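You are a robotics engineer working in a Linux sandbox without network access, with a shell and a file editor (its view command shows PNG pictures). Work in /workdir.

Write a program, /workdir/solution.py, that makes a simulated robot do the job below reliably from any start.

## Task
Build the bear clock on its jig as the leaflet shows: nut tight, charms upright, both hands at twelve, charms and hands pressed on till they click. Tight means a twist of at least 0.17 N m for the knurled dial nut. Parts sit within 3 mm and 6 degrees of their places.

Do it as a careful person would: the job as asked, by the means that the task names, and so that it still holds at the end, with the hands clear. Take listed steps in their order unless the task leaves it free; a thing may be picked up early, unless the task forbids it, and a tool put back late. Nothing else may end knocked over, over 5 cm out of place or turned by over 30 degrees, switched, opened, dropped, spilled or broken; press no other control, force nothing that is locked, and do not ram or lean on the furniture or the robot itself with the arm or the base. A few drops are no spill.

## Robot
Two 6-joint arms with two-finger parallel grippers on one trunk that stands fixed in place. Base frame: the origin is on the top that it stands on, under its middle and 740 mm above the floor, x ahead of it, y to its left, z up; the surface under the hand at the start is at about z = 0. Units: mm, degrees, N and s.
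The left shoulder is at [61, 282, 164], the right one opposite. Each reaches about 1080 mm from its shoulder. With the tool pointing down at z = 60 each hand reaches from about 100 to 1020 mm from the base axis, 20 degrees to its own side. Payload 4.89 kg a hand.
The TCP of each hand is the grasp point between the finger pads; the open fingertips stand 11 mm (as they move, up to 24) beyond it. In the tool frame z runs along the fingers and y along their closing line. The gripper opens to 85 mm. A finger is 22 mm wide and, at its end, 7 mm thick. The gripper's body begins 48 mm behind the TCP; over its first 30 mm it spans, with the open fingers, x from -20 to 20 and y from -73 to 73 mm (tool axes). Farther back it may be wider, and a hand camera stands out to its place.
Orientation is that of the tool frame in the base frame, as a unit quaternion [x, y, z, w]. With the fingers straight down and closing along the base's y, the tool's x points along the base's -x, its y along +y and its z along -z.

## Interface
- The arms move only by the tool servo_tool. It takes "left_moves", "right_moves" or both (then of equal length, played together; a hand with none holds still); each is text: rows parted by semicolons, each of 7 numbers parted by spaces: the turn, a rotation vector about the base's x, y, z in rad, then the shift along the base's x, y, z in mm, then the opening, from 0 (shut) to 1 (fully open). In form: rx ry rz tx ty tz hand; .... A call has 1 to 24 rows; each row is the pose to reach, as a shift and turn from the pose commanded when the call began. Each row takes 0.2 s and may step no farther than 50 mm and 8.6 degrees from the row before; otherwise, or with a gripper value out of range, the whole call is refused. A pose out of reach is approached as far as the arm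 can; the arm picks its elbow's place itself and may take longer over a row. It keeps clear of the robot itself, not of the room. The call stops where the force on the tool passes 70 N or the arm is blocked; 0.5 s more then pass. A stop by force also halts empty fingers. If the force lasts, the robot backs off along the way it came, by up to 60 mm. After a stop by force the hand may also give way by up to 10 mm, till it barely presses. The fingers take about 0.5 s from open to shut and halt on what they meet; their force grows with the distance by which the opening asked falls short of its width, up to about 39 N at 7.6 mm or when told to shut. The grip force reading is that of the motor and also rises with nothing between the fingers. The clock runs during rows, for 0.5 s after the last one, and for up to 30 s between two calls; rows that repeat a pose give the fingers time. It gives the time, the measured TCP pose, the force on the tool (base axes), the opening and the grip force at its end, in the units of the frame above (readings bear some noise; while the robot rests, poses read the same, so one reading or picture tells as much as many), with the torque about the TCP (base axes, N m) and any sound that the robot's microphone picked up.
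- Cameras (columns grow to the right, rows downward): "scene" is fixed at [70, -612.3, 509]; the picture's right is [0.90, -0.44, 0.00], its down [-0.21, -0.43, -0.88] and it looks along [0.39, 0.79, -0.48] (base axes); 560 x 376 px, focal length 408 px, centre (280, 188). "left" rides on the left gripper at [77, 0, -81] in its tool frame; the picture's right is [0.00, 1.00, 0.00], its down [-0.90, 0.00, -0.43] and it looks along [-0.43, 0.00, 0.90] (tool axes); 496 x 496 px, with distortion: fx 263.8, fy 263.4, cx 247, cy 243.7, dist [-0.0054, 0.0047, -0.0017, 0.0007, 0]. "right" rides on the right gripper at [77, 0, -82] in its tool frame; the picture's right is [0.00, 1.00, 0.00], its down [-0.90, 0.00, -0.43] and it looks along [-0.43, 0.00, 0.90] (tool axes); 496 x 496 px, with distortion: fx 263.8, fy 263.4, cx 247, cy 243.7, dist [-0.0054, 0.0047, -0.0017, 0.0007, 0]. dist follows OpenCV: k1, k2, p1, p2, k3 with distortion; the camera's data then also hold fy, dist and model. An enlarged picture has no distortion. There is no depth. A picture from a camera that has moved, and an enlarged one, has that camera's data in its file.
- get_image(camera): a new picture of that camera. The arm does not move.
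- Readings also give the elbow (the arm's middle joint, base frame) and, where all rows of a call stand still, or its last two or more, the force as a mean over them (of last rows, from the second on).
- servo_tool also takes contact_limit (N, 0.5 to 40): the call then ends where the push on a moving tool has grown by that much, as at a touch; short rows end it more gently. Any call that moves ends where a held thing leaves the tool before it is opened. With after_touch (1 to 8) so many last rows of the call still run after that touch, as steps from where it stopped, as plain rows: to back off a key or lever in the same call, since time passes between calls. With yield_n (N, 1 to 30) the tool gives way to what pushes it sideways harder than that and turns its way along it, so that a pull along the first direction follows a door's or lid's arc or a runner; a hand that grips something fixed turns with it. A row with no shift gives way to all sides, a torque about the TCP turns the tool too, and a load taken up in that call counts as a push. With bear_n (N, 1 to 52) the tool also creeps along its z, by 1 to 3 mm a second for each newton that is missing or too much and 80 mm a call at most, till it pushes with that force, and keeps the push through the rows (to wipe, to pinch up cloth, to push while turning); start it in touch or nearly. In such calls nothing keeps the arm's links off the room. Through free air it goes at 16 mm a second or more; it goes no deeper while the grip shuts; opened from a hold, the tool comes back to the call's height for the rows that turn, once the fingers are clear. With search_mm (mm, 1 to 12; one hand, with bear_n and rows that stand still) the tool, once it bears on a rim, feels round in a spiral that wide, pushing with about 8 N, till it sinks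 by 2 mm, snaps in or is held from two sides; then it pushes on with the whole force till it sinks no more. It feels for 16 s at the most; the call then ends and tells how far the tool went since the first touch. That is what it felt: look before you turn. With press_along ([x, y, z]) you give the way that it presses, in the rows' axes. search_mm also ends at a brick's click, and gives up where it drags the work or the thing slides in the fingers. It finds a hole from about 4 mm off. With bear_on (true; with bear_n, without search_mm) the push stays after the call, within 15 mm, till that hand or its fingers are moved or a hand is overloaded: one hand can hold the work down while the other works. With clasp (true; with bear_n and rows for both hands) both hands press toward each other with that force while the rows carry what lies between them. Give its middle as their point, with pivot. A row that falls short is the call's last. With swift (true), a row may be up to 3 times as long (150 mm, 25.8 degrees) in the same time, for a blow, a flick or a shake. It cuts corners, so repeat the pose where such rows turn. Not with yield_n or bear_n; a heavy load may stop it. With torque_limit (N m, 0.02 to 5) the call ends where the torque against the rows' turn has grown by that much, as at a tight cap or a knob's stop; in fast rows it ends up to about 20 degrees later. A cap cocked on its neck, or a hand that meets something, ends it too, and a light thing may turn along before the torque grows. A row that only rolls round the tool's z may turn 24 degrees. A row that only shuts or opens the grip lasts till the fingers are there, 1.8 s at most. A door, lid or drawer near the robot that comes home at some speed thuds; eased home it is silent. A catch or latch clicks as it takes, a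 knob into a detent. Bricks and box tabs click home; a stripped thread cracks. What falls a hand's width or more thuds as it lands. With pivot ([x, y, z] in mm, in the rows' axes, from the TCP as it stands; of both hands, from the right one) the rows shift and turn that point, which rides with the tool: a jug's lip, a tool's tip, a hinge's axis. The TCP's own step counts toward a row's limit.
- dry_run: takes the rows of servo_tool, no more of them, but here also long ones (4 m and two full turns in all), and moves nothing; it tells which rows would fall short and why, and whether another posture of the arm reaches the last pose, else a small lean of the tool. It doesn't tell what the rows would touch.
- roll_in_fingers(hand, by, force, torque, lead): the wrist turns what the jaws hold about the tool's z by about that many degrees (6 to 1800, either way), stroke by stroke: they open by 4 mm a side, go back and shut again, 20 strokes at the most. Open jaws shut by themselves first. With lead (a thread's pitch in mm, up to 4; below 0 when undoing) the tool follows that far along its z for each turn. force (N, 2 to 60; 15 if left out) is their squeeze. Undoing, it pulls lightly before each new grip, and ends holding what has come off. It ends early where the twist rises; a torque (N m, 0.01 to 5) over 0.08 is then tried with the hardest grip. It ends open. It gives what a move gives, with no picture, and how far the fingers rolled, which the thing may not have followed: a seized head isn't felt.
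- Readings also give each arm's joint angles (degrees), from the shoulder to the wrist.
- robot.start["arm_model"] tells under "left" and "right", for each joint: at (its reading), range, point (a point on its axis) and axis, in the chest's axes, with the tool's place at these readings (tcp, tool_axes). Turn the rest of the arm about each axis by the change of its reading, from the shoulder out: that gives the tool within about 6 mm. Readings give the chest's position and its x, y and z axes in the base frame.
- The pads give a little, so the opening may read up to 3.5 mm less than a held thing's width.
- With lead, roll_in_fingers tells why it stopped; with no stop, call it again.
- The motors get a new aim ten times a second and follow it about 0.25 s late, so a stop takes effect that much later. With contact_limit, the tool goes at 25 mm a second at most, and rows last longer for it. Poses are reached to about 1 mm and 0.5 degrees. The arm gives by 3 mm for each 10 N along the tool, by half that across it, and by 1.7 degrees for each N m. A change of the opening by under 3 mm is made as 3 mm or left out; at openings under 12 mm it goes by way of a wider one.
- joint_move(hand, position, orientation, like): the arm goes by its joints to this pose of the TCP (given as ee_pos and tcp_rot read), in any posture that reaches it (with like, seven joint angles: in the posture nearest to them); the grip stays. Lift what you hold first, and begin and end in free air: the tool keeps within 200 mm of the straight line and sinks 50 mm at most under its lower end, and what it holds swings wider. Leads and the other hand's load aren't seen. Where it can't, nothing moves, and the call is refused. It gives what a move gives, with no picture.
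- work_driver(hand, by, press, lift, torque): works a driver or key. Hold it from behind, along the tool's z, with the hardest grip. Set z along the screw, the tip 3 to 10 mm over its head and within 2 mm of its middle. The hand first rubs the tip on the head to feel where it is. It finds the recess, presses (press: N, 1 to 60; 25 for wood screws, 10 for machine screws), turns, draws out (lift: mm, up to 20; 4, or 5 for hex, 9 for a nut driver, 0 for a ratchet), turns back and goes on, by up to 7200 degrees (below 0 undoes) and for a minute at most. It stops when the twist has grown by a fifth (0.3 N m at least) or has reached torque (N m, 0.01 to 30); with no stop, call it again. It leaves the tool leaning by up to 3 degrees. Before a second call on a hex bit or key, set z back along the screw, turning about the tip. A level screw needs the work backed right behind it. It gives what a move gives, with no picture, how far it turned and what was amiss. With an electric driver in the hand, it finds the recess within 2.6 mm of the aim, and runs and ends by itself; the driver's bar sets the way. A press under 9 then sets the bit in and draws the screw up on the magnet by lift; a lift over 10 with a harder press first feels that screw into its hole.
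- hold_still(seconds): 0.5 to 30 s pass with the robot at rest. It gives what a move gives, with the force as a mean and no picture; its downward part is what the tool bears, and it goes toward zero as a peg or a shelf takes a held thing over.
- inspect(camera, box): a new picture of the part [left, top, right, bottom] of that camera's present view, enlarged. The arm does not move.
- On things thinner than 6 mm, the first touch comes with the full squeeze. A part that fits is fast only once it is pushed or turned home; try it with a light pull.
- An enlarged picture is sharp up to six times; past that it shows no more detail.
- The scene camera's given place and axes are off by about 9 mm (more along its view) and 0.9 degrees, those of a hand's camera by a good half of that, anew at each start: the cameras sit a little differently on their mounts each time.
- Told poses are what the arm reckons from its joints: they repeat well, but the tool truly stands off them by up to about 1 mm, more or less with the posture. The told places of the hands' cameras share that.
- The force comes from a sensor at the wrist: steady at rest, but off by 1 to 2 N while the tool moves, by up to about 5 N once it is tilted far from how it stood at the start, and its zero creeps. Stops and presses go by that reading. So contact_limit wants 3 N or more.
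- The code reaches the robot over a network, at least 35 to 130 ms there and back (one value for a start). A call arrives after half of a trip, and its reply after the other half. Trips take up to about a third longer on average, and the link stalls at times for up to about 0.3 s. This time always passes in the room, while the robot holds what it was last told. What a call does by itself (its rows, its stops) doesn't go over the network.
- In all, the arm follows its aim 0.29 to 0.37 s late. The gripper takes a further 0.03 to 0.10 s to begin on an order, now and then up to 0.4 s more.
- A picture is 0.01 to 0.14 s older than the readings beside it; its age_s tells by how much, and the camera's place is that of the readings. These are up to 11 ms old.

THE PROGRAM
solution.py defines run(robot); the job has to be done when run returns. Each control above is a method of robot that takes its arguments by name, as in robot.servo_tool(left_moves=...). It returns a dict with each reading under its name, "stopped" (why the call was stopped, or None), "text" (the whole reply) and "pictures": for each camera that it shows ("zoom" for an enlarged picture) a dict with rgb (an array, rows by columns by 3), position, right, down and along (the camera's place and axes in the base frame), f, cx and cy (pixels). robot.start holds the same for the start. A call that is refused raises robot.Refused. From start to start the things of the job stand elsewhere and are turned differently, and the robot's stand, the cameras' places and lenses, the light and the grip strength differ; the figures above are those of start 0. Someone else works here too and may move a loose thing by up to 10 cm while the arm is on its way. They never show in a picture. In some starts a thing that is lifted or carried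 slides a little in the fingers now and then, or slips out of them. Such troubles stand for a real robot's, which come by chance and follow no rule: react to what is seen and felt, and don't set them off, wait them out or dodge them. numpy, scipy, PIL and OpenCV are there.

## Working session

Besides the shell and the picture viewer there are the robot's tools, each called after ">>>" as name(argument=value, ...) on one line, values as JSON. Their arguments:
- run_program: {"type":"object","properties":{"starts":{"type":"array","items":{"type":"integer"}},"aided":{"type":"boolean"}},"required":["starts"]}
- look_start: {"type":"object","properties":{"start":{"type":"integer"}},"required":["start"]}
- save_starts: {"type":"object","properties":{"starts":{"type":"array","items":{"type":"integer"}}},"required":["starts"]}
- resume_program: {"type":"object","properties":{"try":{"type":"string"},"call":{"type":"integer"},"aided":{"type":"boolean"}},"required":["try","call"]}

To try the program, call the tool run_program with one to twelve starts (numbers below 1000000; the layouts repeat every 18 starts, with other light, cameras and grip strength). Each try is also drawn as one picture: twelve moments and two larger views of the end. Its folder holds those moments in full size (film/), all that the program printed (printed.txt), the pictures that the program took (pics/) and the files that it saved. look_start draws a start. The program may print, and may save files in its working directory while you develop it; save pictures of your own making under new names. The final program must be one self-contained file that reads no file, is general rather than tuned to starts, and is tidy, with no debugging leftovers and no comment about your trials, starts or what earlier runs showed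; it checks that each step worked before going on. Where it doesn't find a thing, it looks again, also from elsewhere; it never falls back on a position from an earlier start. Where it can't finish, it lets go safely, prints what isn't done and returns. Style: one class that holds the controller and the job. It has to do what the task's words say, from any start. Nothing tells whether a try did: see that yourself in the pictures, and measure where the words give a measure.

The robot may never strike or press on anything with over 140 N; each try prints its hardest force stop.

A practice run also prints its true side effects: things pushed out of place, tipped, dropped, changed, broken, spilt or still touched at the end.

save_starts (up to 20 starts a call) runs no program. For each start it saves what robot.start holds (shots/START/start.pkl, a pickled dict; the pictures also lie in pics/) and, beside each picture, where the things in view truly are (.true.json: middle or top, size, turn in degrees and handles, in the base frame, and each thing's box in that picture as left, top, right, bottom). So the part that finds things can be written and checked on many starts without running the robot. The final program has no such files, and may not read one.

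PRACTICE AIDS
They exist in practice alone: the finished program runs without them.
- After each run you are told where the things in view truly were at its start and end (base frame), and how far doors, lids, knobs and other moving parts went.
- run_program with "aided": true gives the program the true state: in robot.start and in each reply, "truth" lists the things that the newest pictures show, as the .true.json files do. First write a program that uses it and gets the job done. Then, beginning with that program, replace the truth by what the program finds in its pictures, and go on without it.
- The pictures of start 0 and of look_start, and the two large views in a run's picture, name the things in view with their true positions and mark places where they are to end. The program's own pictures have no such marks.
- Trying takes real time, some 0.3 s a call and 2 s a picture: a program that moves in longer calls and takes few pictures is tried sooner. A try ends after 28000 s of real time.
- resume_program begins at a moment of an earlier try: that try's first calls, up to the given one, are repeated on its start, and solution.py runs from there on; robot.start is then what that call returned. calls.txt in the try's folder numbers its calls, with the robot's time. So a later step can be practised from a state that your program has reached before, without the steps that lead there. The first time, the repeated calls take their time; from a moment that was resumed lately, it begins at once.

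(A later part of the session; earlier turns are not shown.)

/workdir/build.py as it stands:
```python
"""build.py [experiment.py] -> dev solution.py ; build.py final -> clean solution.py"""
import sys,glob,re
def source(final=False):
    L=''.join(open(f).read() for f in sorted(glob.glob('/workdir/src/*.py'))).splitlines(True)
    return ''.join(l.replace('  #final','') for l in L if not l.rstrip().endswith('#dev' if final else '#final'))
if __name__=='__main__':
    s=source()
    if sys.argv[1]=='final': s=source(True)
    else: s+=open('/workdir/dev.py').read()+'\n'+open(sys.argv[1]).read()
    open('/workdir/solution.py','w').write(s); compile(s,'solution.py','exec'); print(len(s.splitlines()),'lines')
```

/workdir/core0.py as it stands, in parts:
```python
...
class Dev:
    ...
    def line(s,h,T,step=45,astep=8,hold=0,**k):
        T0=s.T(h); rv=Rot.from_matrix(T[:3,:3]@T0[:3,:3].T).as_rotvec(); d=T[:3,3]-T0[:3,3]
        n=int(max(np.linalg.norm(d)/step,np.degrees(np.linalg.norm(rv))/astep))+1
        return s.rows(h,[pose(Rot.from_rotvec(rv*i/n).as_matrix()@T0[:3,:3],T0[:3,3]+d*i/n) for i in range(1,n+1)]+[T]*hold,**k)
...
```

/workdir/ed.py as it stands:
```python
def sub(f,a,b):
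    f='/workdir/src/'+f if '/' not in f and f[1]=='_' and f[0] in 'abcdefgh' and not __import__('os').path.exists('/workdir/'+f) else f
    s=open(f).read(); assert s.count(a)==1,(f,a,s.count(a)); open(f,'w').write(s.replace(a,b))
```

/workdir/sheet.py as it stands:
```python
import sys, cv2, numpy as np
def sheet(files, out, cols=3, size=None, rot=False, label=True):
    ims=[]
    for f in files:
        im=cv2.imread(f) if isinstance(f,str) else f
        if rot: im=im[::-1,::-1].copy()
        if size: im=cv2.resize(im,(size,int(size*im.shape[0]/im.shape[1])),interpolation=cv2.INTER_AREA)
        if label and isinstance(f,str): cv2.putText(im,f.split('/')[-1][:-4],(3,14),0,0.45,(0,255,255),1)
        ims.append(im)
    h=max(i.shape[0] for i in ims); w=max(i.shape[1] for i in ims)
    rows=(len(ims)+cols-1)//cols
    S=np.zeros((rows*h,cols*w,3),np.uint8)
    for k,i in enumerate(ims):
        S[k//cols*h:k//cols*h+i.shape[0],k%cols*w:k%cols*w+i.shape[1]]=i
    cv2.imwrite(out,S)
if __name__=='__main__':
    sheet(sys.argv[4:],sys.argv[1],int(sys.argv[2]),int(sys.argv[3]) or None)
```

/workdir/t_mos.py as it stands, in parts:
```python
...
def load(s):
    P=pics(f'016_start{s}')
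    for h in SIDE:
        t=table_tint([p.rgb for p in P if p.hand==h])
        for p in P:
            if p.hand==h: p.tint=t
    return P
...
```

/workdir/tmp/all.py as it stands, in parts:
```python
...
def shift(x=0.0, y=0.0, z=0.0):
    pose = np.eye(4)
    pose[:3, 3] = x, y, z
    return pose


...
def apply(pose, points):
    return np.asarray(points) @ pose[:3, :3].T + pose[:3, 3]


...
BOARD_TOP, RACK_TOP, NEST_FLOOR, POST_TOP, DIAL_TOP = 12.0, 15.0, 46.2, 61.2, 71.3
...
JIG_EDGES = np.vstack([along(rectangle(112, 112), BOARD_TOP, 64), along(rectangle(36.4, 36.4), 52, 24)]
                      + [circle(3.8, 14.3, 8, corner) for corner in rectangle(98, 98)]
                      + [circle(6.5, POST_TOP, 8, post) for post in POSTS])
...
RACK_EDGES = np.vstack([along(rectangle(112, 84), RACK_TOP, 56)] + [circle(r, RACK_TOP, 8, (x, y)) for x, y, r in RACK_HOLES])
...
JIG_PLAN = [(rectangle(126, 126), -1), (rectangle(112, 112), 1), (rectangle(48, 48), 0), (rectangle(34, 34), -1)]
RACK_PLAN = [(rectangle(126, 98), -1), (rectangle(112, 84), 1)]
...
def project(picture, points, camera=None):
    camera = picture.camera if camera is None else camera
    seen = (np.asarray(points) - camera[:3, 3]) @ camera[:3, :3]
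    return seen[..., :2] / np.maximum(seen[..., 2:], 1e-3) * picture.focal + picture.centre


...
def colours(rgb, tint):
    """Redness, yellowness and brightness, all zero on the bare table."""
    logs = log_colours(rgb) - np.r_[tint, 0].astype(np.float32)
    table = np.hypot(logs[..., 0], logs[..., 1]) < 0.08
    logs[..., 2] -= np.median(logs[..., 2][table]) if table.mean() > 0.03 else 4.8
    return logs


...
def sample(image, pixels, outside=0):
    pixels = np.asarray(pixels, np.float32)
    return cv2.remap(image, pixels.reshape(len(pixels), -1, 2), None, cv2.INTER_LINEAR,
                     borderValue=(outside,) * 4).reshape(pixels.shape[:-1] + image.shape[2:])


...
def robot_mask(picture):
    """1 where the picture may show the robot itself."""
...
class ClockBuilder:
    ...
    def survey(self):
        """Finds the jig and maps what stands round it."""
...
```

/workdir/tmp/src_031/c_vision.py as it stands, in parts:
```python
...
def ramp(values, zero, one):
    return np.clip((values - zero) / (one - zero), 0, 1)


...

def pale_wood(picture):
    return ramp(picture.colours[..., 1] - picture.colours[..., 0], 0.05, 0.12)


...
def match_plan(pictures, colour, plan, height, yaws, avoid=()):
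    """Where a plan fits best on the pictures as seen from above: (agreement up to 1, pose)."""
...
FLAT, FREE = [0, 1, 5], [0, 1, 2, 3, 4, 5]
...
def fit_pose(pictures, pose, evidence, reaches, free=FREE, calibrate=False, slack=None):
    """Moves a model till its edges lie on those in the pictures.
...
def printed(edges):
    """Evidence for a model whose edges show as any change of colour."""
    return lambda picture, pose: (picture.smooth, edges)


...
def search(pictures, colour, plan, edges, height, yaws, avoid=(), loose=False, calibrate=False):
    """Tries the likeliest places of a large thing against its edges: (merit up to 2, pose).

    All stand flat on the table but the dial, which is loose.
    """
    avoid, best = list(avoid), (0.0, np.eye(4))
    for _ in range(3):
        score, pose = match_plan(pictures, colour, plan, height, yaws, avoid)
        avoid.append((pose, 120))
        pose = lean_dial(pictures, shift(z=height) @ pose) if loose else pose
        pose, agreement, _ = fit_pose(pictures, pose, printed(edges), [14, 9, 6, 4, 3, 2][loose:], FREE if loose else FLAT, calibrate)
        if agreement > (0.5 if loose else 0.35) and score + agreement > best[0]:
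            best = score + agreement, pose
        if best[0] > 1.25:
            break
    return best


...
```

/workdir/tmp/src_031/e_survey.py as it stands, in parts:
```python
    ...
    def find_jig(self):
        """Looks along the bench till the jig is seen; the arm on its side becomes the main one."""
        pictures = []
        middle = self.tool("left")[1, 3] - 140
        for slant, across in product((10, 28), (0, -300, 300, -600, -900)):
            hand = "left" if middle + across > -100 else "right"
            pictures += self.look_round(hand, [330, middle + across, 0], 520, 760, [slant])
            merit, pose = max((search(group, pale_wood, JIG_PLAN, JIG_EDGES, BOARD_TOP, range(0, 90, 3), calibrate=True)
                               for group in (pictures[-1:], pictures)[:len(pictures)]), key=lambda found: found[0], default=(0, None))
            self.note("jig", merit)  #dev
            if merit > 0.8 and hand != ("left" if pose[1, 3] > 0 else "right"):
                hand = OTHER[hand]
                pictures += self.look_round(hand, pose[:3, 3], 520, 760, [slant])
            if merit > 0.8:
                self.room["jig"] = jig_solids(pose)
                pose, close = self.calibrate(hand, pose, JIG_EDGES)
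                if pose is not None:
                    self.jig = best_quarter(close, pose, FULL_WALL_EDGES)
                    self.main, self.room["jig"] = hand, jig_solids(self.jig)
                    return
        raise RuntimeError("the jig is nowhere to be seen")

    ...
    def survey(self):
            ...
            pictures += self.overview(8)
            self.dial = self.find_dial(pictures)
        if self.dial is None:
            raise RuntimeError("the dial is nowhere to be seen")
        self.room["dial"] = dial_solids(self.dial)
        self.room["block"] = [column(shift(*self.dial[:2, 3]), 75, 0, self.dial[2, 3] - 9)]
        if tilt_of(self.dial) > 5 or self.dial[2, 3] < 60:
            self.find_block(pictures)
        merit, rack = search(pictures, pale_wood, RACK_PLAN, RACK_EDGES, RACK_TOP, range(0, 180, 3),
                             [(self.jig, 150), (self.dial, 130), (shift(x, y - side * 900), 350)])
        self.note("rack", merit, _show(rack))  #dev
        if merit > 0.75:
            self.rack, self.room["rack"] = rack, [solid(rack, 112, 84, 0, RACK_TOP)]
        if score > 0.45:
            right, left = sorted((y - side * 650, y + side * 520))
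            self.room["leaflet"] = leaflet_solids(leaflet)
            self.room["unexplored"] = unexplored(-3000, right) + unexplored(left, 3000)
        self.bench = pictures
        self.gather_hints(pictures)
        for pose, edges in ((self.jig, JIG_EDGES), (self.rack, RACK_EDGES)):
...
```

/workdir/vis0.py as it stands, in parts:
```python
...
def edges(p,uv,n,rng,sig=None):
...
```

```bash
cd /workdir && export OMP_NUM_THREADS=1; cat > t_j3.py <<'E'
from lib import *
S=pickle.load(open('tmp/survey.pkl','rb'))
def dev(p):
    p=Record(**p); p.colours=colours(p.rgb,p.tint); p.smooth=cv2.GaussianBlur(p.rgb.astype(np.float32),(0,0),0.8); p.robot=robot_mask(p); p.fields={}; return p
if __name__=='__main__':
  for s,(run,J,P) in sorted(S.items()):
    p=dev(P[0]); d=cv2.blur(p.colours[...,1]-p.colours[...,0],(3,3))
    g=np.array([(x,y,12) for x in range(-104,105,8) for y in range(-104,105,8) if max(abs(x),abs(y))>56])
    u=project(p,apply(J,g)); ok=sample(1-p.robot,u)>0
    v=sample(d,u)[ok]; b=sample(p.colours[...,2].copy(),u)[ok]; r=sample(p.colours[...,0].copy(),u)[ok]
    g=np.array([(x,y,0) for x in range(150,560,8) for y in range(-200,900,8)]); u=project(p,g); ok2=sample(1-p.robot,u)>0
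    t=sample(d,u)[ok2]; t=t[t<0.045]
    print(s,'vis %.2f'%ok.mean(),'jig',np.percentile(v,[10,50,90]).round(3),'red',np.percentile(r,[10,90]).round(2),'br',np.percentile(b,[10,90]).round(2),'table',np.percentile(t,[50,90,97]).round(3))
E
python3 t_j3.py 2>&1 | sed 's/  */ /g'
```

```text
0 vis 1.00 jig [0.07 0.09 0.12] red [-0.05 0.02] br [-0.06 0.3 ] table [-0. 0.01 0.02]
1 vis 1.00 jig [0.07 0.09 0.11] red [-0.04 0.02] br [-0.03 0.25] table [-0. 0.01 0.03]
3 vis 1.00 jig [0.07 0.1 0.12] red [-0.05 0.03] br [-0.02 0.33] table [-0. 0.01 0.02]
5 vis 0.90 jig [0.06 0.08 0.1 ] red [-0.05 0.02] br [0.11 0.67] table [-0.01 0.02 0.03]
6 vis 1.00 jig [0.06 0.08 0.1 ] red [-0.04 0.02] br [-0.16 0.31] table [-0.01 0. 0.01]
7 vis 1.00 jig [0.05 0.07 0.09] red [-0.04 0.02] br [0.06 0.39] table [-0.02 -0. 0.01]
8 vis 1.00 jig [0.07 0.09 0.11] red [-0.05 0.03] br [-0.12 0.38] table [-0. 0.02 0.03]
12 vis 1.00 jig [0.06 0.09 0.1 ] red [-0.05 0.01] br [0.28 0.53] table [-0.01 0.02 0.04]
17 vis 1.00 jig [0.09 0.12 0.14] red [-0.08 0.01] br [0.17 0.41] table [0.01 0.03 0.03]
21 vis 1.00 jig [0.07 0.09 0.11] red [-0.02 0.03] br [0.01 0.35] table [-0. 0.02 0.03]
56 vis 1.00 jig [0.07 0.09 0.1 ] red [-0.04 0.02] br [0.05 0.41] table [-0. 0.02 0.03]
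58 vis 1.00 jig [0.07 0.09 0.1 ] red [-0.06 0. ] br [0.26 0.54] table [-0. 0.02 0.03]
61 vis 1.00 jig [0.07 0.09 0.11] red [-0.05 0.01] br [0.06 0.4 ] table [-0.01 0.01 0.02]
62 vis 1.00 jig [0.07 0.1 0.13] red [-0.1 -0. ] br [0.25 0.56] table [-0. 0.02 0.03]
63 vis 1.00 jig [0.07 0.09 0.12] red [-0.06 0.02] br [0.08 0.49] table [-0. 0.02 0.03]
64 vis 1.00 jig [0.07 0.08 0.1 ] red [-0.07 0.01] br [0.06 0.47] table [-0.01 0.01 0.03]
65 vis 1.00 jig [0.08 0.11 0.14] red [-0.1 -0. ] br [0.27 0.52] table [-0.01 0.01 0.03]
67 vis 1.00 jig [0.06 0.08 0.1 ] red [-0.03 0.03] br [-0.07 0.36] table [-0. 0.01 0.02]
68 vis 1.00 jig [0.06 0.09 0.12] red [-0.04 0.02] br [-0.16 0.31] table [-0. 0.01 0.02]
69 vis 1.00 jig [0.07 0.09 0.11] red [-0.04 0.03] br [-0.03 0.41] table [-0. 0.02 0.03]
70 vis 1.00 jig [0.05 0.07 0.09] red [-0.04 0.02] br [0.08 0.37] table [-0.02 0.01 0.03]
71 vis 1.00 jig [0.08 0.11 0.14] red [-0.1 0. ] br [0.13 0.42] table [-0. 0.01 0.03]
72 vis 1.00 jig [0.07 0.1 0.12] red [-0.04 0.01] br [0.11 0.5 ] table [0. 0.01 0.02]
73 vis 0.88 jig [0.07 0.09 0.11] red [-0.03 0.03] br [-0.01 0.22] table [-0. 0.01 0.02]
74 vis 1.00 jig [0.05 0.07 0.09] red [-0.04 0.01] br [0.15 0.42] table [-0.01 0.01 0.03]
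75 vis 1.00 jig [0.08 0.1 0.12] red [-0.06 0.03] br [-0.01 0.34] table [-0. 0.01 0.02]
76 vis 1.00 jig [0.06 0.08 0.1 ] red [-0.04 0.01] br [0.1 0.37] table [-0.01 0.01 0.03]
77 vis 1.00 jig [0.05 0.07 0.09] red [-0.05 0.01] br [0.01 0.35] table [-0.02 -0. 0.01]
78 vis 1.00 jig [0.05 0.07 0.09] red [-0.02 0.04] br [-0.1 0.28] table [-0.02 0. 0.03]
79 vis 1.00 jig [0.07 0.08 0.11] red [-0.03 0.02] br [0.1 0.42] table [-0.01 0.01 0.02]
80 vis 1.00 jig [0.06 0.09 0.11] red [-0.03 0.02] br [0.02 0.46] table [-0. 0.01 0.02]
81 vis 1.00 jig [0.05 0.07 0.09] red [-0.05 -0. ] br [0.2 0.44] table [-0.02 0. 0.01]
82 vis 1.00 jig [0.07 0.09 0.1 ] red [-0.04 0.02] br [0.09 0.46] table [-0.01 0.01 0.02]
83 vis 1.00 jig [0.09 0.13 0.15] red [-0.13 -0.02] br [0.35 0.58] table [-0. 0.01 0.03]
1877 vis 1.00 jig [0.05 0.07 0.09] red [-0.05 0.01] br [0.02 0.35] table [-0.02 -0. 0.01]
```

```bash
cd /workdir && export OMP_NUM_THREADS=1; python3 - <<'E'
from ed import sub
sub('/workdir/src/c_vision.py','''def pale_wood(picture):
    return ramp(picture.colours[..., 1] - picture.colours[..., 0], 0.05, 0.12)
''','''def pale_wood(picture, least=0.05, full=0.12):
    red, yellow, _ = np.moveaxis(picture.colours, 2, 0)
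    return ramp(yellow - red, least, full) * ramp(red, -0.35, -0.25)


def board_wood(picture):
    return pale_wood(picture, 0.025, 0.065)
''')
sub('/workdir/src/c_vision.py','''        if agreement > (0.5 if loose else 0.35) and score + agreement > best[0]:
''','''        shown = np.max([sample(1 - picture.robot, project(picture, apply(pose, edges[:, :3]))) for picture in pictures], 0).mean()
        if shown > 0.55 and agreement > (0.5 if loose else 0.35) and score + agreement > best[0]:
''')
sub('/workdir/src/e_survey.py','search(group, pale_wood, JIG_PLAN','search(group, board_wood, JIG_PLAN')
sub('/workdir/src/e_survey.py','search(pictures, pale_wood, RACK_PLAN','search(pictures, board_wood, RACK_PLAN')
E
grep -n "pale_wood" src/*.py | cut -c1-140
cat > t_j4.py <<'E'
from t_j3 import *
for s,(run,J,P) in sorted(S.items()):
    if s%2!=int(sys.argv[1]): continue
    ps=[dev(P[0])]; avoid=[]; line=[]
    for _ in range(3):
        score,pose=match_plan(ps,board_wood,JIG_PLAN,BOARD_TOP,range(0,90,3),avoid); avoid.append((pose,120))
        p2,ag,err=fit_pose(ps,pose,printed(JIG_EDGES),[14,9,6,4,3,2],FLAT,True)
        ok=np.linalg.norm(p2[:2,3]-J[:2,3])<15
        line.append('%s%.2f+%.2f'%('*' if ok else ' ',score,ag))
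    ov=[dev(p) for p in P if p['focal']<420 and p['call']>8][:6]
    m,r=search(ov,board_wood,RACK_PLAN,RACK_EDGES,RACK_TOP,range(0,180,3),[(J,150),(shift(J[0,3],J[1,3]-900),350)])
    m0,r0=search(ov,pale_wood,RACK_PLAN,RACK_EDGES,RACK_TOP,range(0,180,3),[(J,150),(shift(J[0,3],J[1,3]-900),350)])
    print(s,*line,'| rack',len(ov),'%.2f %.2f'%(m,m0),(r-J)[:2,3].round(),(r0-J)[:2,3].round())
E
(python3 t_j4.py 0 > tmp/o0.txt & python3 t_j4.py 1 > tmp/o1.txt; wait); cat tmp/o0.txt tmp/o1.txt
```

```text
src/c_vision.py:90:def pale_wood(picture, least=0.05, full=0.12):
src/c_vision.py:96:    return pale_wood(picture, 0.025, 0.065)
src/c_vision.py:229:    fields = [cv2.blur((2 * pale_wood(picture) - 1).astype(np.float32) * (1 - picture.robot), (5, 5)) for picture in pic
src/e_survey.py:50:        found = [search(pictures, pale_wood, DIAL_PLAN, DIAL_EDGES, height, range(0, 360, 6), loose=True) for height in (Traceback (most recent call last):
  File "/workdir/t_j4.py", line 11, in <module>
    m,r=search(ov,board_wood,RACK_PLAN,RACK_EDGES,RACK_TOP,range(0,180,3),[(J,150),(shift(J[0,3],J[1,3]-900),350)])
        ~~~~~~^^^^^^^^^^^^^^^^^^^^^^^^^^^^^^^^^^^^^^^^^^^^^^^^^^^^^^^^^^^^^^^^^^^^^^^^^^^^^^^^^^^^^^^^^^^^^^^^^^^^^
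  File "/workdir/tmp/all.py", line 692, in search
    shown = np.max([sample(1 - picture.robot, project(picture, apply(pose, edges[:, :3]))) for picture in pictures], 0).mean()
            ~~~~~~^^^^^^^^^^^^^^^^^^^^^^^^^^^^^^^^^^^^^^^^^^^^^^^^^^^^^^^^^^^^^^^^^^^^^^^^^^^^^^^^^^^^^^^^^^^^^^^^^^^^^
    return _wrapreduction(a, np.maximum, 'max', axis, None, out,
                          keepdims=keepdims, initial=initial, where=where)
    return ufunc.reduce(obj, axis, dtype, out, **passkwargs)
           ~~~~~~~~~~~~^^^^^^^^^^^^^^^^^^^^^^^^^^^^^^^^^^^^^
ValueError: zero-size array to reduction operation maximum which has no identity
Traceback (most recent call last):
  File "/workdir/t_j4.py", line 11, in <module>
    m,r=search(ov,board_wood,RACK_PLAN,RACK_EDGES,RACK_TOP,range(0,180,3),[(J,150),(shift(J[0,3],J[1,3]-900),350)])
        ~~~~~~^^^^^^^^^^^^^^^^^^^^^^^^^^^^^^^^^^^^^^^^^^^^^^^^^^^^^^^^^^^^^^^^^^^^^^^^^^^^^^^^^^^^^^^^^^^^^^^^^^^^^
  File "/workdir/tmp/all.py", line 692, in search
    shown = np.max([sample(1 - picture.robot, project(picture, apply(pose, edges[:, :3]))) for picture in pictures], 0).mean()
            ~~~~~~^^^^^^^^^^^^^^^^^^^^^^^^^^^^^^^^^^^^^^^^^^^^^^^^^^^^^^^^^^^^^^^^^^^^^^^^^^^^^^^^^^^^^^^^^^^^^^^^^^^^^
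ValueError: zero-size array to reduction operation maximum which has no identity
```

```bash
cd /workdir && export OMP_NUM_THREADS=1; python3 - <<'E'
from ed import sub
sub('/workdir/src/c_vision.py','''        shown = np.max([sample(1 - picture.robot, project(picture, apply(pose, edges[:, :3]))) for picture in pictures], 0).mean()
        if shown > 0.55 and''','''        shown = sum(sample(1 - picture.robot, project(picture, apply(pose, edges[:, :3]))) for picture in pictures)
        if np.mean(shown > 0) > 0.55 and''')
E
sed -i "s/if p\['focal'\]<420 and p\['call'\]>8/if p['target'][2]==0 and p['target'][0]!=330/" t_j4.py
(python3 t_j4.py 0 > tmp/o0.txt & python3 t_j4.py 1 > tmp/o1.txt; wait); cat tmp/o0.txt tmp/o1.txt
```

```text
0 *0.91+0.83  0.41+0.27  0.39+0.24 | rack 6 1.37 1.21 [   9. -289.] [   9. -289.]
6 *0.91+0.85  0.36+0.21  0.32+0.18 | rack 6 1.40 1.15 [ -20. -275.] [ -20. -275.]
8 *0.92+0.85  0.37+0.20  0.36+0.22 | rack 6 1.51 1.31 [ -20. -275.] [ -20. -275.]
12 *0.89+0.82  0.45+0.17  0.35+0.22 | rack 6 1.41 1.10 [ -20. -275.] [ -20. -275.]
56 *0.92+0.81  0.40+0.11  0.37+0.12 | rack 6 1.44 1.02 [ -20. -275.] [ -20. -275.]
58 *0.90+0.79  0.38+0.09  0.34+0.09 | rack 6 1.47 1.15 [ -20. -275.] [ -20. -275.]
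62 *0.91+0.80  0.43+0.17  0.36+0.14 | rack 6 1.50 1.43 [ -21. -275.] [ -21. -275.]
64 *0.88+0.83  0.35+0.22  0.30+0.16 | rack 6 1.50 1.25 [ -20. -275.] [ -20. -275.]
68 *0.91+0.82  0.40+0.29  0.36+0.22 | rack 6 1.48 1.31 [ -20. -275.] [ -20. -275.]
70 *0.84+0.85  0.38+0.21  0.31+0.18 | rack 6 1.46 1.01 [ -20. -275.] [ -20. -275.]
72 *0.88+0.79  0.42+0.12  0.35+0.15 | rack 6 1.38 1.11 [   9. -288.] [   9. -288.]
74 *0.85+0.76  0.45+0.09  0.36+0.10 | rack 6 1.45 1.04 [ -20. -275.] [ -20. -275.]
76 *0.90+0.86  0.36+0.20  0.32+0.19 | rack 6 1.47 1.27 [ -20. -275.] [ -20. -275.]
78 *0.86+0.89  0.33+0.19  0.32+0.17 | rack 6 1.42 1.00 [ -20. -275.] [ -20. -275.]
80 *0.91+0.85  0.42+0.21  0.35+0.18 | rack 6 1.50 1.20 [ -20. -275.] [ -20. -275.]
82 *0.92+0.74  0.34+0.14  0.31+0.22 | rack 6 1.50 1.29 [ -20. -274.] [ -20. -274.]
1 *0.83+0.86  0.39+0.32  0.38+0.22 | rack 6 1.45 1.32 [ -20. -275.] [ -20. -275.]
3 *0.92+0.87  0.44+0.27  0.40+0.20 | rack 6 1.43 1.34 [ -17. -290.] [ -17. -290.]
5 *0.67+0.74  0.42+0.17  0.27+0.23 | rack 6 1.44 1.06 [ -21. -275.] [ -21. -275.]
7 *0.85+0.79  0.32+0.15  0.25+0.41 | rack 6 1.40 0.95 [ -20. -275.] [ -20. -275.]
17 *0.86+0.75  0.45+0.11  0.35+0.11 | rack 6 1.36 1.24 [ -20. -275.] [ -20. -275.]
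21 *0.91+0.80  0.40+0.18  0.37+0.29 | rack 6 1.40 1.20 [ -16. -290.] [ -16. -290.]
61 *0.92+0.84  0.35+0.22  0.26+0.42 | rack 6 1.45 1.14 [ -20. -275.] [ -20. -275.]
63 *0.87+0.78  0.43+0.09  0.35+0.15 | rack 6 1.46 1.34 [ -20. -275.] [ -20. -275.]
65 *0.89+0.85  0.37+0.16  0.34+0.18 | rack 6 1.45 1.34 [ -21. -275.] [ -21. -275.]
67 *0.92+0.88  0.36+0.16  0.34+0.14 | rack 6 1.44 1.27 [ -20. -275.] [ -20. -275.]
69 *0.87+0.83  0.37+0.18  0.29+0.20 | rack 6 1.50 1.25 [ -20. -275.] [ -20. -275.]
71 *0.85+0.79  0.46+0.12  0.36+0.20 | rack 6 1.40 1.28 [ -19. -274.] [ -19. -274.]
73 *0.66+0.83  0.39+0.29  0.38+0.21 | rack 6 1.45 1.26 [ -19. -274.] [ -19. -274.]
75 *0.92+0.88  0.44+0.26  0.40+0.22 | rack 6 1.41 1.32 [ -17. -290.] [ -17. -290.]
77 *0.76+0.75  0.39+0.12  0.35+0.16 | rack 6 1.47 1.06 [ -20. -275.] [ -20. -275.]
79 *0.91+0.85  0.34+0.17  0.25+0.42 | rack 6 1.45 1.03 [ -20. -275.] [ -20. -275.]
81 *0.83+0.82  0.40+0.16  0.34+0.18 | rack 6 1.50 1.22 [ -20. -275.] [ -20. -275.]
83 *0.86+0.80  0.45+0.11  0.31+0.19 | rack 6 1.47 1.42 [ -20. -275.] [ -20. -275.]
1877 *0.76+0.75  0.39+0.13  0.34+0.16 | rack 6 1.48 1.26 [ -20. -275.] [ -20. -275.]
```

```bash
cd /workdir && export OMP_NUM_THREADS=1; python3 - <<'E'
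from ed import sub
sub('/workdir/src/e_survey.py','if merit > 0.8 and hand','if merit > 1.1 and hand')
sub('/workdir/src/e_survey.py','if merit > 0.8:','if merit > 1.1:')
sub('/workdir/src/e_survey.py','if merit > 0.75:','if merit > 1.0:')
E
cat src/i_dial.py; cat src/j_job.py; sed -n 135,235p src/b_models.py
```

```text
    # ------------------------------------------------------------------------ the dial

    def relocate_dial(self):
        """Looks at the dial afresh, first where it is thought to be."""
        hand = min(self.calibrated, key=lambda hand: self.awkwardness(hand, self.dial[:3, 3]) + 3 * (hand != self.active))
        pictures = self.look_round(hand, self.dial[:3, 3], 400, 480, (25, 25))
        pose, agreement, _ = fit_pose(pictures, self.dial, printed(DIAL_EDGES), [8, 5, 3, 2, 1])
        self.note("dial again", agreement, _show(pose))  #dev
        for slant in (None, 22, 35):
            if agreement < 0.55:
                pictures += self.overview(slant) if slant else []
                pose = self.find_dial(pictures)
                agreement = float(pose is not None)
        if pose is None:
            raise RuntimeError("the dial is nowhere to be seen")
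        self.dial, self.room["dial"] = pose, dial_solids(pose)
        if self.block is None and (tilt_of(pose) > 5 or pose[2, 3] < 60):
            self.find_block(pictures + self.bench)

    def sight_spindle(self):
        """The dial's seat, from how the movement lies in its nest."""
        nest = self.jig @ shift(z=NEST_FLOOR)
        pictures = self.look_round(self.main, apply(nest, [0, 0, 20]), 240, 170, (28, 28))
        pose, merit = fit_part(pictures, "movement", nest, (2, 2, 1, 0.02, 0.02, 2))
        self.note("spindle", merit, _show(inverse(nest) @ pose))  #dev
        if merit < 0.35:
            raise RuntimeError("the movement is no longer in its nest")
        return planar(*pose[:2, 3], DIAL_TOP, yaw_of(pose))

    def lifting_way(self, grip, tool):
        """Tool poses that take the gripped dial into the air."""
        if not grip.hinged:
            return [shift(z=rise) @ tool for rise in np.linspace(6, max(60, 150 - self.dial[2, 3]), 14)]
        ear = self.dial @ grip.ear
        upright = planar(*ear[:3, 3], yaw_of(ear))
        way = [between(ear, upright, min(1, index / 8)) for index in range(len(RAISING))]
        way = [shift(*upright[:3, :3] @ (step[:3, 3] * [1 - grip.drag, 1, 1])) @ pose @ inverse(ear) @ tool for pose, step in zip(way, RAISING)]
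        return way + [shift(z=rise) @ way[-1] for rise in range(10, 91, 16)]

    def dial_grips(self, seat):
        """The hands and grips with which the dial can be taken and seated, the best first."""
        bodies, round_seat = self.obstacles(("clutter", "dial")), self.obstacles(("clutter", "dial", "jig", "spindle"))
        for grip, hand in product(ear_grips(), sorted(self.calibrated, key=lambda hand: hand != self.main)):
            tool = shift(z=2.5 * grip.hinged) @ self.dial @ grip.pose
            way, steps = self.lifting_way(grip, tool), LAYING[::2] if grip.hinged else [shift(z=80)]
            if (self.reachable(hand, [tool, *way[::3]], EAR_WIDTH, bodies)
                    and (not grip.hinged or self.reachable(hand, way[-7:], EAR_WIDTH, [], 0.7, spheres_at(hanging(grip), 30)))
                    and self.reachable(hand, [tool, tool @ shift(z=-STANDOFF)], 80, bodies)
                    and self.reachable(hand, [seat @ at_ear(grip, step) @ grip.pose for step in [*steps, np.eye(4)]], 70, round_seat)):
                self.note("dial grip", hand, grip.hinged, grip.drag, _show(grip.pose @ DOWN))  #dev
                yield hand, grip

    def take_dial(self, hand, grip):
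        """From the stand-off, checks that the dial is still there and lifts it. Tells whether it is held."""
        picture = self.photograph(hand, self.dial[:3, 3], 900)
        pose, agreement, _ = fit_pose([picture], self.dial, printed(DIAL_EDGES), [4, 3, 2, 1], slack=[3, 3, 1, 0.3, 0.3, 3])
        self.note("dial standoff", agreement, _show(pose))  #dev
        if agreement < 0.4:
            return False
        self.dial = planar(*pose[:2, 3], 9, yaw_of(pose)) if pose[2, 3] < 11.5 and tilt_of(pose) < 1.5 else pose
        if not self.close_on(hand, self.dial @ grip.pose, EAR_WIDTH):
            return False
        self.follow(hand, self.lifting_way(grip, self.tool(hand)))
        self.room["dial"] = []
        return self.holding(hand)

    def measure_dial(self, hand, held):
        """How the dial sits in the fingers; as it was thought to, if the picture does not tell."""
        picture = self.photograph(hand, apply(self.tool(hand), [40, 0, 0]), 900)
        tool = self.tool(hand)
        fits = [fit_pose([picture], tool @ turn("y", droop) @ turn("z", yaw) @ held, printed(DIAL_EDGES), [6, 4, 3, 2, 1, 0.7])
                for droop, yaw in [*product((0, -6, 6), (0, -4, 4)), *product((-12, 12, -19, 19), [0])]]
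        pose, agreement, _ = max(fits, key=lambda found: found[1])
        self.note("dial held", agreement, _show(pose), _show(inverse(tool @ held) @ pose))  #dev
        return inverse(tool) @ pose if agreement > 0.4 else held

    def carry_dial(self, hand, grip, seat):
        """Carries the lifted dial to above the spindle. Returns how it is held, or None if it does not get there."""
        if grip.hinged:
            way = [seat @ at_ear(grip, step) @ grip.pose for step in LAYING]
            self.load[hand] = spheres_at(hanging(grip), 8)
            there = self.travel(hand, way[0], pace=0.5) and not self.slide(hand, way[1], step=12) and not self.follow(hand, way[2:])
            held = inverse(grip.pose) @ at_ear(grip, turn("y", -28))
        else:
            held = self.measure_dial(hand, inverse(grip.pose))
            self.load[hand] = spheres_at(apply(held, DIAL_POINTS), 7.1)
            there = self.travel(hand, shift(z=70) @ seat @ inverse(held), pace=0.5)
        return held if there and self.holding(hand) else None

    def lower_dial(self, hand, grip, seat, held):
        """Threads the dial over the spindle and on to the boss, measuring it on the way. Tells whether it is down."""
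        def tool_at(height):
            return seat @ at_ear(grip, shift(-0.0013 * height ** 2 * grip.hinged, 0, height)) @ inverse(level)

        def swung(height):
            return level @ at_ear(grip, turn("y", -grip.hinged * height / 3.8))

        top = 92 if grip.hinged else 48
        for heights in ([top], [top], np.arange(top, 20, -3), np.arange(20, -1, -2)):
            held = self.measure_dial(hand, held)
            swing = np.degrees(np.arcsin((self.tool(hand) @ held @ grip.ear)[2, 0])) * grip.hinged
            level = held @ at_ear(grip, turn("y", swing))
            if not self.holding(hand) or apart(self.tool(hand), tool_at(heights[0]))[0] > (45 if heights[0] == top else 12):
                return False
            self.slide(hand, tool_at(heights[0]), step=6, rest=1)
            self.follow(hand, [tool_at(height) for height in [*heights, heights[-1]]], contact_limit=8)
            held = swung(heights[-1])
        for radius in (1.0, 2.0, 3.0, None):
            proud = (self.tool(hand) @ self.measure_dial(hand, held))[2, 3] - DIAL_TOP
            if radius is None or not 2.5 < proud < 10:
                return proud < 2.5
            self.note("WIGGLE", radius)  #dev
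            self.follow(hand, [seat @ planar(x, y, 0, radius * (-1) ** (step // 3)) @ inverse(level)
                               for step, (x, y) in enumerate(ring(radius, 18))] + [tool_at(0)] * 2)

    def seat_dial(self, hand, grip, seat):
        """Puts the lifted dial on the movement and lets go."""
        held = self.carry_dial(hand, grip, seat)
        above = self.tool(hand)
        for _ in range(3 * (held is not None)):
            if self.lower_dial(hand, grip, seat, held) or not self.holding(hand):
                break
            self.note("DIAL RETRY")  #dev
            self.slide(hand, above, step=6)
        else:
            self.lower_till_borne(hand)
        self.dial = seat if held is not None else planar(*(above @ inverse(grip.pose))[:2, 3], 30, 0)
        self.let_go(hand, 16)
        self.slide(hand, self.tool(hand) @ shift(z=-STANDOFF - 10), step=10)

    def mount_dial(self):
        self.make_room()
        origin, seat = self.dial[:3, 3], self.sight_spindle()
        for _ in range(9):
            self.relocate_dial()
            distance, angle = apart(self.dial, seat)
            if distance < 3 and angle < 4:
                self.dial = planar(*self.dial[:2, 3], DIAL_TOP, yaw_of(self.dial))
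                self.gather_hints(self.look_round(self.main, [*origin[:2], 20], 420, 520, (25, 25)))
                return self.make_room()
            for hand, grip in self.dial_grips(seat):
                self.set_opening(hand, 80)
                if self.travel(hand, self.dial @ grip.pose @ shift(z=-STANDOFF)) and self.attainable(hand, [self.dial @ grip.pose]):
                    if self.take_dial(hand, grip):
                        self.seat_dial(hand, grip, seat)
                    break
        raise RuntimeError("the dial does not go on to the movement")

    # ------------------------------------------------------------------------ the job

    def hemmed_in(self, place):
        """Whether the clock will be in the way of taking a part: on the jig, between it and an arm, or behind it."""
        offset = place - self.jig[:3, 3]
        near_arm = min(np.linalg.norm((place - shoulder)[:2]) for shoulder in SHOULDER.values()) < 240
        return np.linalg.norm(offset[:2]) < (170 if near_arm else 118) or SIDE[self.main] * offset[1] > 90

    def make_room(self):
        """Moves parts to free spots while they can still be reached."""
        for kind in ("nut", *CLICKING) * 2:
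            for hint in [hint for hint in self.hints[kind] if 1 < hint.votes and self.hemmed_in(hint.place)]:
                part = self.identify(kind, hint)
                self.note("MAKE ROOM", kind, hint.place, part is not None)  #dev
                hand, grip, _ = self.take(part, self.jig @ shift(z=DIAL_TOP)) if part else (None, None, None)
                if hand:
                    self.put_aside(hand, kind, inverse(grip.pose), self.jig)

    def mount_movement(self):
        self.fit("movement", shift(z=NEST_FLOOR))
        del self.hints["movement"]
        self.room["movement"] = []
        self.room["spindle"] = [column(self.jig, 6, 0, NEST_FLOOR + 53), solid(self.jig, 28, 28, 0, NEST_FLOOR + 16)]

    def mount_nut(self):
        """Sets the nut on the thread and runs it down till it is tight on the dial."""
        hand = self.fit("nut", shift(z=THREAD))
        yaw, proud, tight = yaw_of(self.tool(hand) @ DOWN), THREAD, False
        for _ in range(10):
            tool = planar(*self.dial[:2, 3], DIAL_TOP + max(3.5, proud + 2.2) + fingertip(25), yaw) @ DOWN
            self.set_opening(hand, 38)
            self.slide(hand, tool, step=8, contact_limit=8)
            self.settle(hand, tool)
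            reply = self.command("roll_in_fingers", hand=hand, by=-360 if tight else 720, force=15, torque=NUT_TORQUE, lead=1 - 2 * tight)
            self.note("rolled", self.tool(hand)[:3, 3], reply.get("fingers rolled"), reply["stopped"])  #dev
            self.opening[hand] = self.width(hand)
            tight, proud = "torque asked" in str(reply["stopped"]) and not tight, proud - 2
            if tight:
                self.slide(hand, shift(z=STANDOFF) @ tool, step=12)
                _, pose = self.inspect_seat(hand, "nut", np.eye(4))
                proud = THREAD if pose is None else pose[2, 3] - DIAL_TOP
                if proud < 2:
                    self.mounted.append(("nut", np.eye(4)))
                    self.room["mounted"].append(column(self.dial, 12.5, 0, 10))
                    del self.hints["nut"]
                    return
        raise RuntimeError("the nut does not come tight")

    def mount_part(self, kind, offset):
        self.fit(kind, offset)
        self.mounted.append((kind, offset))
        pose, (outline, _, top) = self.dial @ offset, KINDS[kind].layers[0]
        self.room["mounted"].append(column(pose, np.linalg.norm(outline, axis=1).max(), 0, top))

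    def steps(self):
        yield "movement", self.mount_movement
        yield "dial", self.mount_dial
        yield "nut", self.mount_nut
        for first, kind in enumerate(CHARMS):
            for hour in range(first, 12, 3):
                yield "%s at %d" % (kind, hour or 12), partial(self.mount_part, kind, shift(*hour_mark(hour), -7.5))
        yield "hour hand", partial(self.mount_part, "hour hand", shift(z=11.7))
        yield "minute hand", partial(self.mount_part, "minute hand", shift(z=21.5))

    def clear_away(self):
        """Lets go of whatever a hand still holds, and takes the hands away from the work."""
        hand = self.active
        if self.holding(hand):
            self.lower_till_borne(hand)
            self.let_go(hand)
            self.retreat(hand)
        self.park(hand)

    def build(self):
        """Does the job step by step and prints how it went."""
        steps = list(self.steps())
        if self.done: steps = steps[len(self.done):]  #dev
        try:
            if self.jig is None: self.survey()  #dev
            self.survey()  #final
            while steps:
                self.snap(steps[0][0]); self.tag = steps[0][0]  #dev
                steps[0][1]()
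                self.done.append(steps[0][0])  #dev
                steps.pop(0)
            print("The clock is built.")
        except (RuntimeError, self.robot.Refused) as trouble:
            print("Stopped, as %s. Not done: %s." % (trouble, ", ".join(name for name, _ in steps)))
        try:
            self.clear_away()
        except (RuntimeError, self.robot.Refused) as trouble:
            print("The hand stays where it is, as %s." % trouble)


def run(robot):
    ClockBuilder(robot).build()
        edges += [along(outline, low, count), along(outline, high, count)]
        edges += [[[x, y, z, 0, 0, 1] for x, y in outline] for z in np.arange(low + 0.7, high, 1.4 * spacing)]
    return Record(layers=layers, edges=np.vstack(edges))


def part_model(layers, length, area, directions=dict.fromkeys(range(0, 360, 6), 0), peg=0.0, period=360, front=(), details=(), hub=False):
    corners = np.vstack([lifted(outline, z) for outline, *heights in layers for z in heights])
    middle = np.array([0, 0, np.mean(layers[0][1:])])
    return Record(**vars(shape_of(layers, 1.6 if length[1] > 50 else 1.0)), length=length, area=area, period=period,
                  corners=corners, middle=middle, centre=(corners.min(0) + corners.max(0)) / 2,
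                  hull=np.vstack([corners, lifted(ring(peg, 8), 0)]),
                  front=np.reshape(front, (-1, 6)), back=circle(peg, 0, 40)[:40 if peg else 0],
                  details=[shape_of(layers, 0.7) for layers in details],
                  grips=grips_on(layers[0][0], middle[2], directions) + face_grips(2 * middle[2]) * hub)


def rounded_square(half, radius):
    return np.vstack([ring(radius, 12, corner, 180 + 90 * index)[:4] for index, corner in enumerate(rectangle(half - radius, half - radius))])


SPINDLE = [(ring(5, 16), 23.3, 33.7), (ring(3.1, 12), 33.7, 45.1), (ring(1.5, 8), 45.1, 53.2)]
ACROSS_BLADE = {side + aslant: abs(aslant) / 6 for side in (90, 270) for aslant in (0, -12, 12, -24, 24)}
KINDS = {
    "movement": part_model([(rounded_square(28, 3), 2.9, 14.2), (rectangle(10.2, 11.7, (0, 37.7)), 3, 4), *SPINDLE],
                           (55, 115), (1500, 6500), {90: 0, 270: 0}, details=[SPINDLE]),
    "nut": part_model([(ring(12.35, 36), 0.6, 9.2)], (19, 36), (180, 800), dict.fromkeys(range(0, 360, 15), 0), period=1,
                      front=np.vstack([circle(5.29, 10, 40), circle(11.5, 10, 60)])),
    "bear": part_model([(BEAR, 7.85, 16.3)], (22, 48), (220, 1400), peg=4.8, front=BEAR_FACE),
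    "heart": part_model([(HEART, 7.85, 16.3)], (20, 44), (200, 1200), peg=3.8),
    "star": part_model([(STAR, 7.85, 16.3)], (20, 44), (200, 1200), peg=2.8, period=72),
    "hour hand": part_model([(ring(7.97, 28), 0, 9), (HOUR_BLADE, 0.2, 2.7)], (38, 70), (250, 850), ACROSS_BLADE,
                            front=np.vstack([circle(3.05, 9, 20), circle(7.97, 9, 28)]), hub=True),
    "minute hand": part_model([(ring(7.96, 28), 0, 10.8), (MINUTE_BLADE, 0.2, 2.7)], (45, 92), (250, 950), ACROSS_BLADE,
                              front=circle(7.95, 10.8, 28), hub=True)}

# How far above its seat a part first meets what it goes on.
ENTRY = {"movement": 6.0, "nut": 22.5, "bear": 7.5, "heart": 7.5, "star": 7.5, "hour hand": 16.5, "minute hand": 8.0}
THREAD, NUT_TORQUE = 5.7, 0.25
NUT_FLIP = shift(z=9.8) @ turn("x", 180)
CHARMS, POINTERS = ("bear", "heart", "star"), ("hour hand", "minute hand")
CLICKING = CHARMS + POINTERS


def ear_grips():
    """Ways to grip the dial across an ear, the best first.

    In a deep grip the rim rests on the edges of the fingers. A dial that lies flat allows only a
    shallow grip, in which it swings as on a hinge; drag is the share by which its far rim then
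    follows the ear while that is raised.
    """
    return [Record(ear=ear, hinged=bite < 5, drag=drag,
                   pose=ear @ turn("y", pitch) @ shift(outward) @ turn("z", flip) @ DOWN @ shift(z=bite - fingertip(EAR_WIDTH)))
            for pitch, outward, bite in ((25, 2.1, 13.5), (12, 0.1, 13.0), (0, -1.4, 12.0), (0, 3.6, 4.3))
            for drag in ((0, 0.3, 0.6) if bite < 5 else (0,)) for flip in (0, 180) for ear in EAR_POSES]


def at_ear(grip, change):
    """A change that is given in the frame of the gripped ear, as one of the dial."""
    return grip.ear @ change @ inverse(grip.ear)


def hanging(grip):
    """Points of the dial, in the tool's frame, while it hangs from a hinged grip."""
    return apply(inverse(grip.pose) @ at_ear(grip, turn("y", -88)), DIAL_POINTS)


def spheres_at(points, radius):
    return np.c_[points, np.full(len(points), radius)]


# Ways of the ear of a dial that swings: up from lying, about the far rim; and down from hanging to
# above its seat, with its back on the far posts.
RAISING = [shift(*apply(turn("y", -angle), [224, 0, 0]) - [224, 0, 0]) for angle in range(4, 89, 4)]
LAYING = [shift(-245, 0, 255), shift(-240, 0, 190)] + [shift(*apply(turn("y", -angle), [215.5 - angle / 3.65, 0, 4.5]) - [217.4, 0, 5.6])
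                                                      for angle in range(88, 27, -4)]


def jig_solids(pose):
    walls = [solid(pose, 40, 40, 0, NEST_FLOOR - 0.5)] + [solid(pose @ shift(x, y), 11.5, 11.5, 0, 52) for x, y in rectangle(25, 25)]
    return [solid(pose, 112, 112, 0, BOARD_TOP)] + walls + [column(pose @ shift(x, y), 7.5, 0, POST_TOP) for x, y in POSTS]


def dial_solids(pose):
    return [column(pose, 108, -9, 0)] + [column(pose @ shift(x, y), 27, -9, 0) for x, y in EARS]


def leaflet_solids(pose):
    """The leaning sheet and its stand, from the middle of the sheet's foot."""
    return [solid(pose @ turn("x", -27) @ shift(y=40), 215, 45, -20, 302), solid(pose @ shift(y=160), 215, 40, 0, 265)]


def walls(ahead, right, left):
    """Solids that fence the arms in."""
    return [solid(shift(ahead + 500), 500, 3000, 0, 2000), solid(shift(y=min(right, -800) - 500), 3000, 500, 0, 2000),
            solid(shift(y=max(left, 800) + 500), 3000, 500, 0, 2000)]


def unexplored(right, left):
    """Room left for what may stand on a stretch of the bench: low things in front, leaflets behind."""
    return [solid(shift(1000 + start, (right + left) / 2), 1000, (left - right) / 2, 0, top)
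            for start, top in ((-200, 85), (300, 160), (560, 275))]
```

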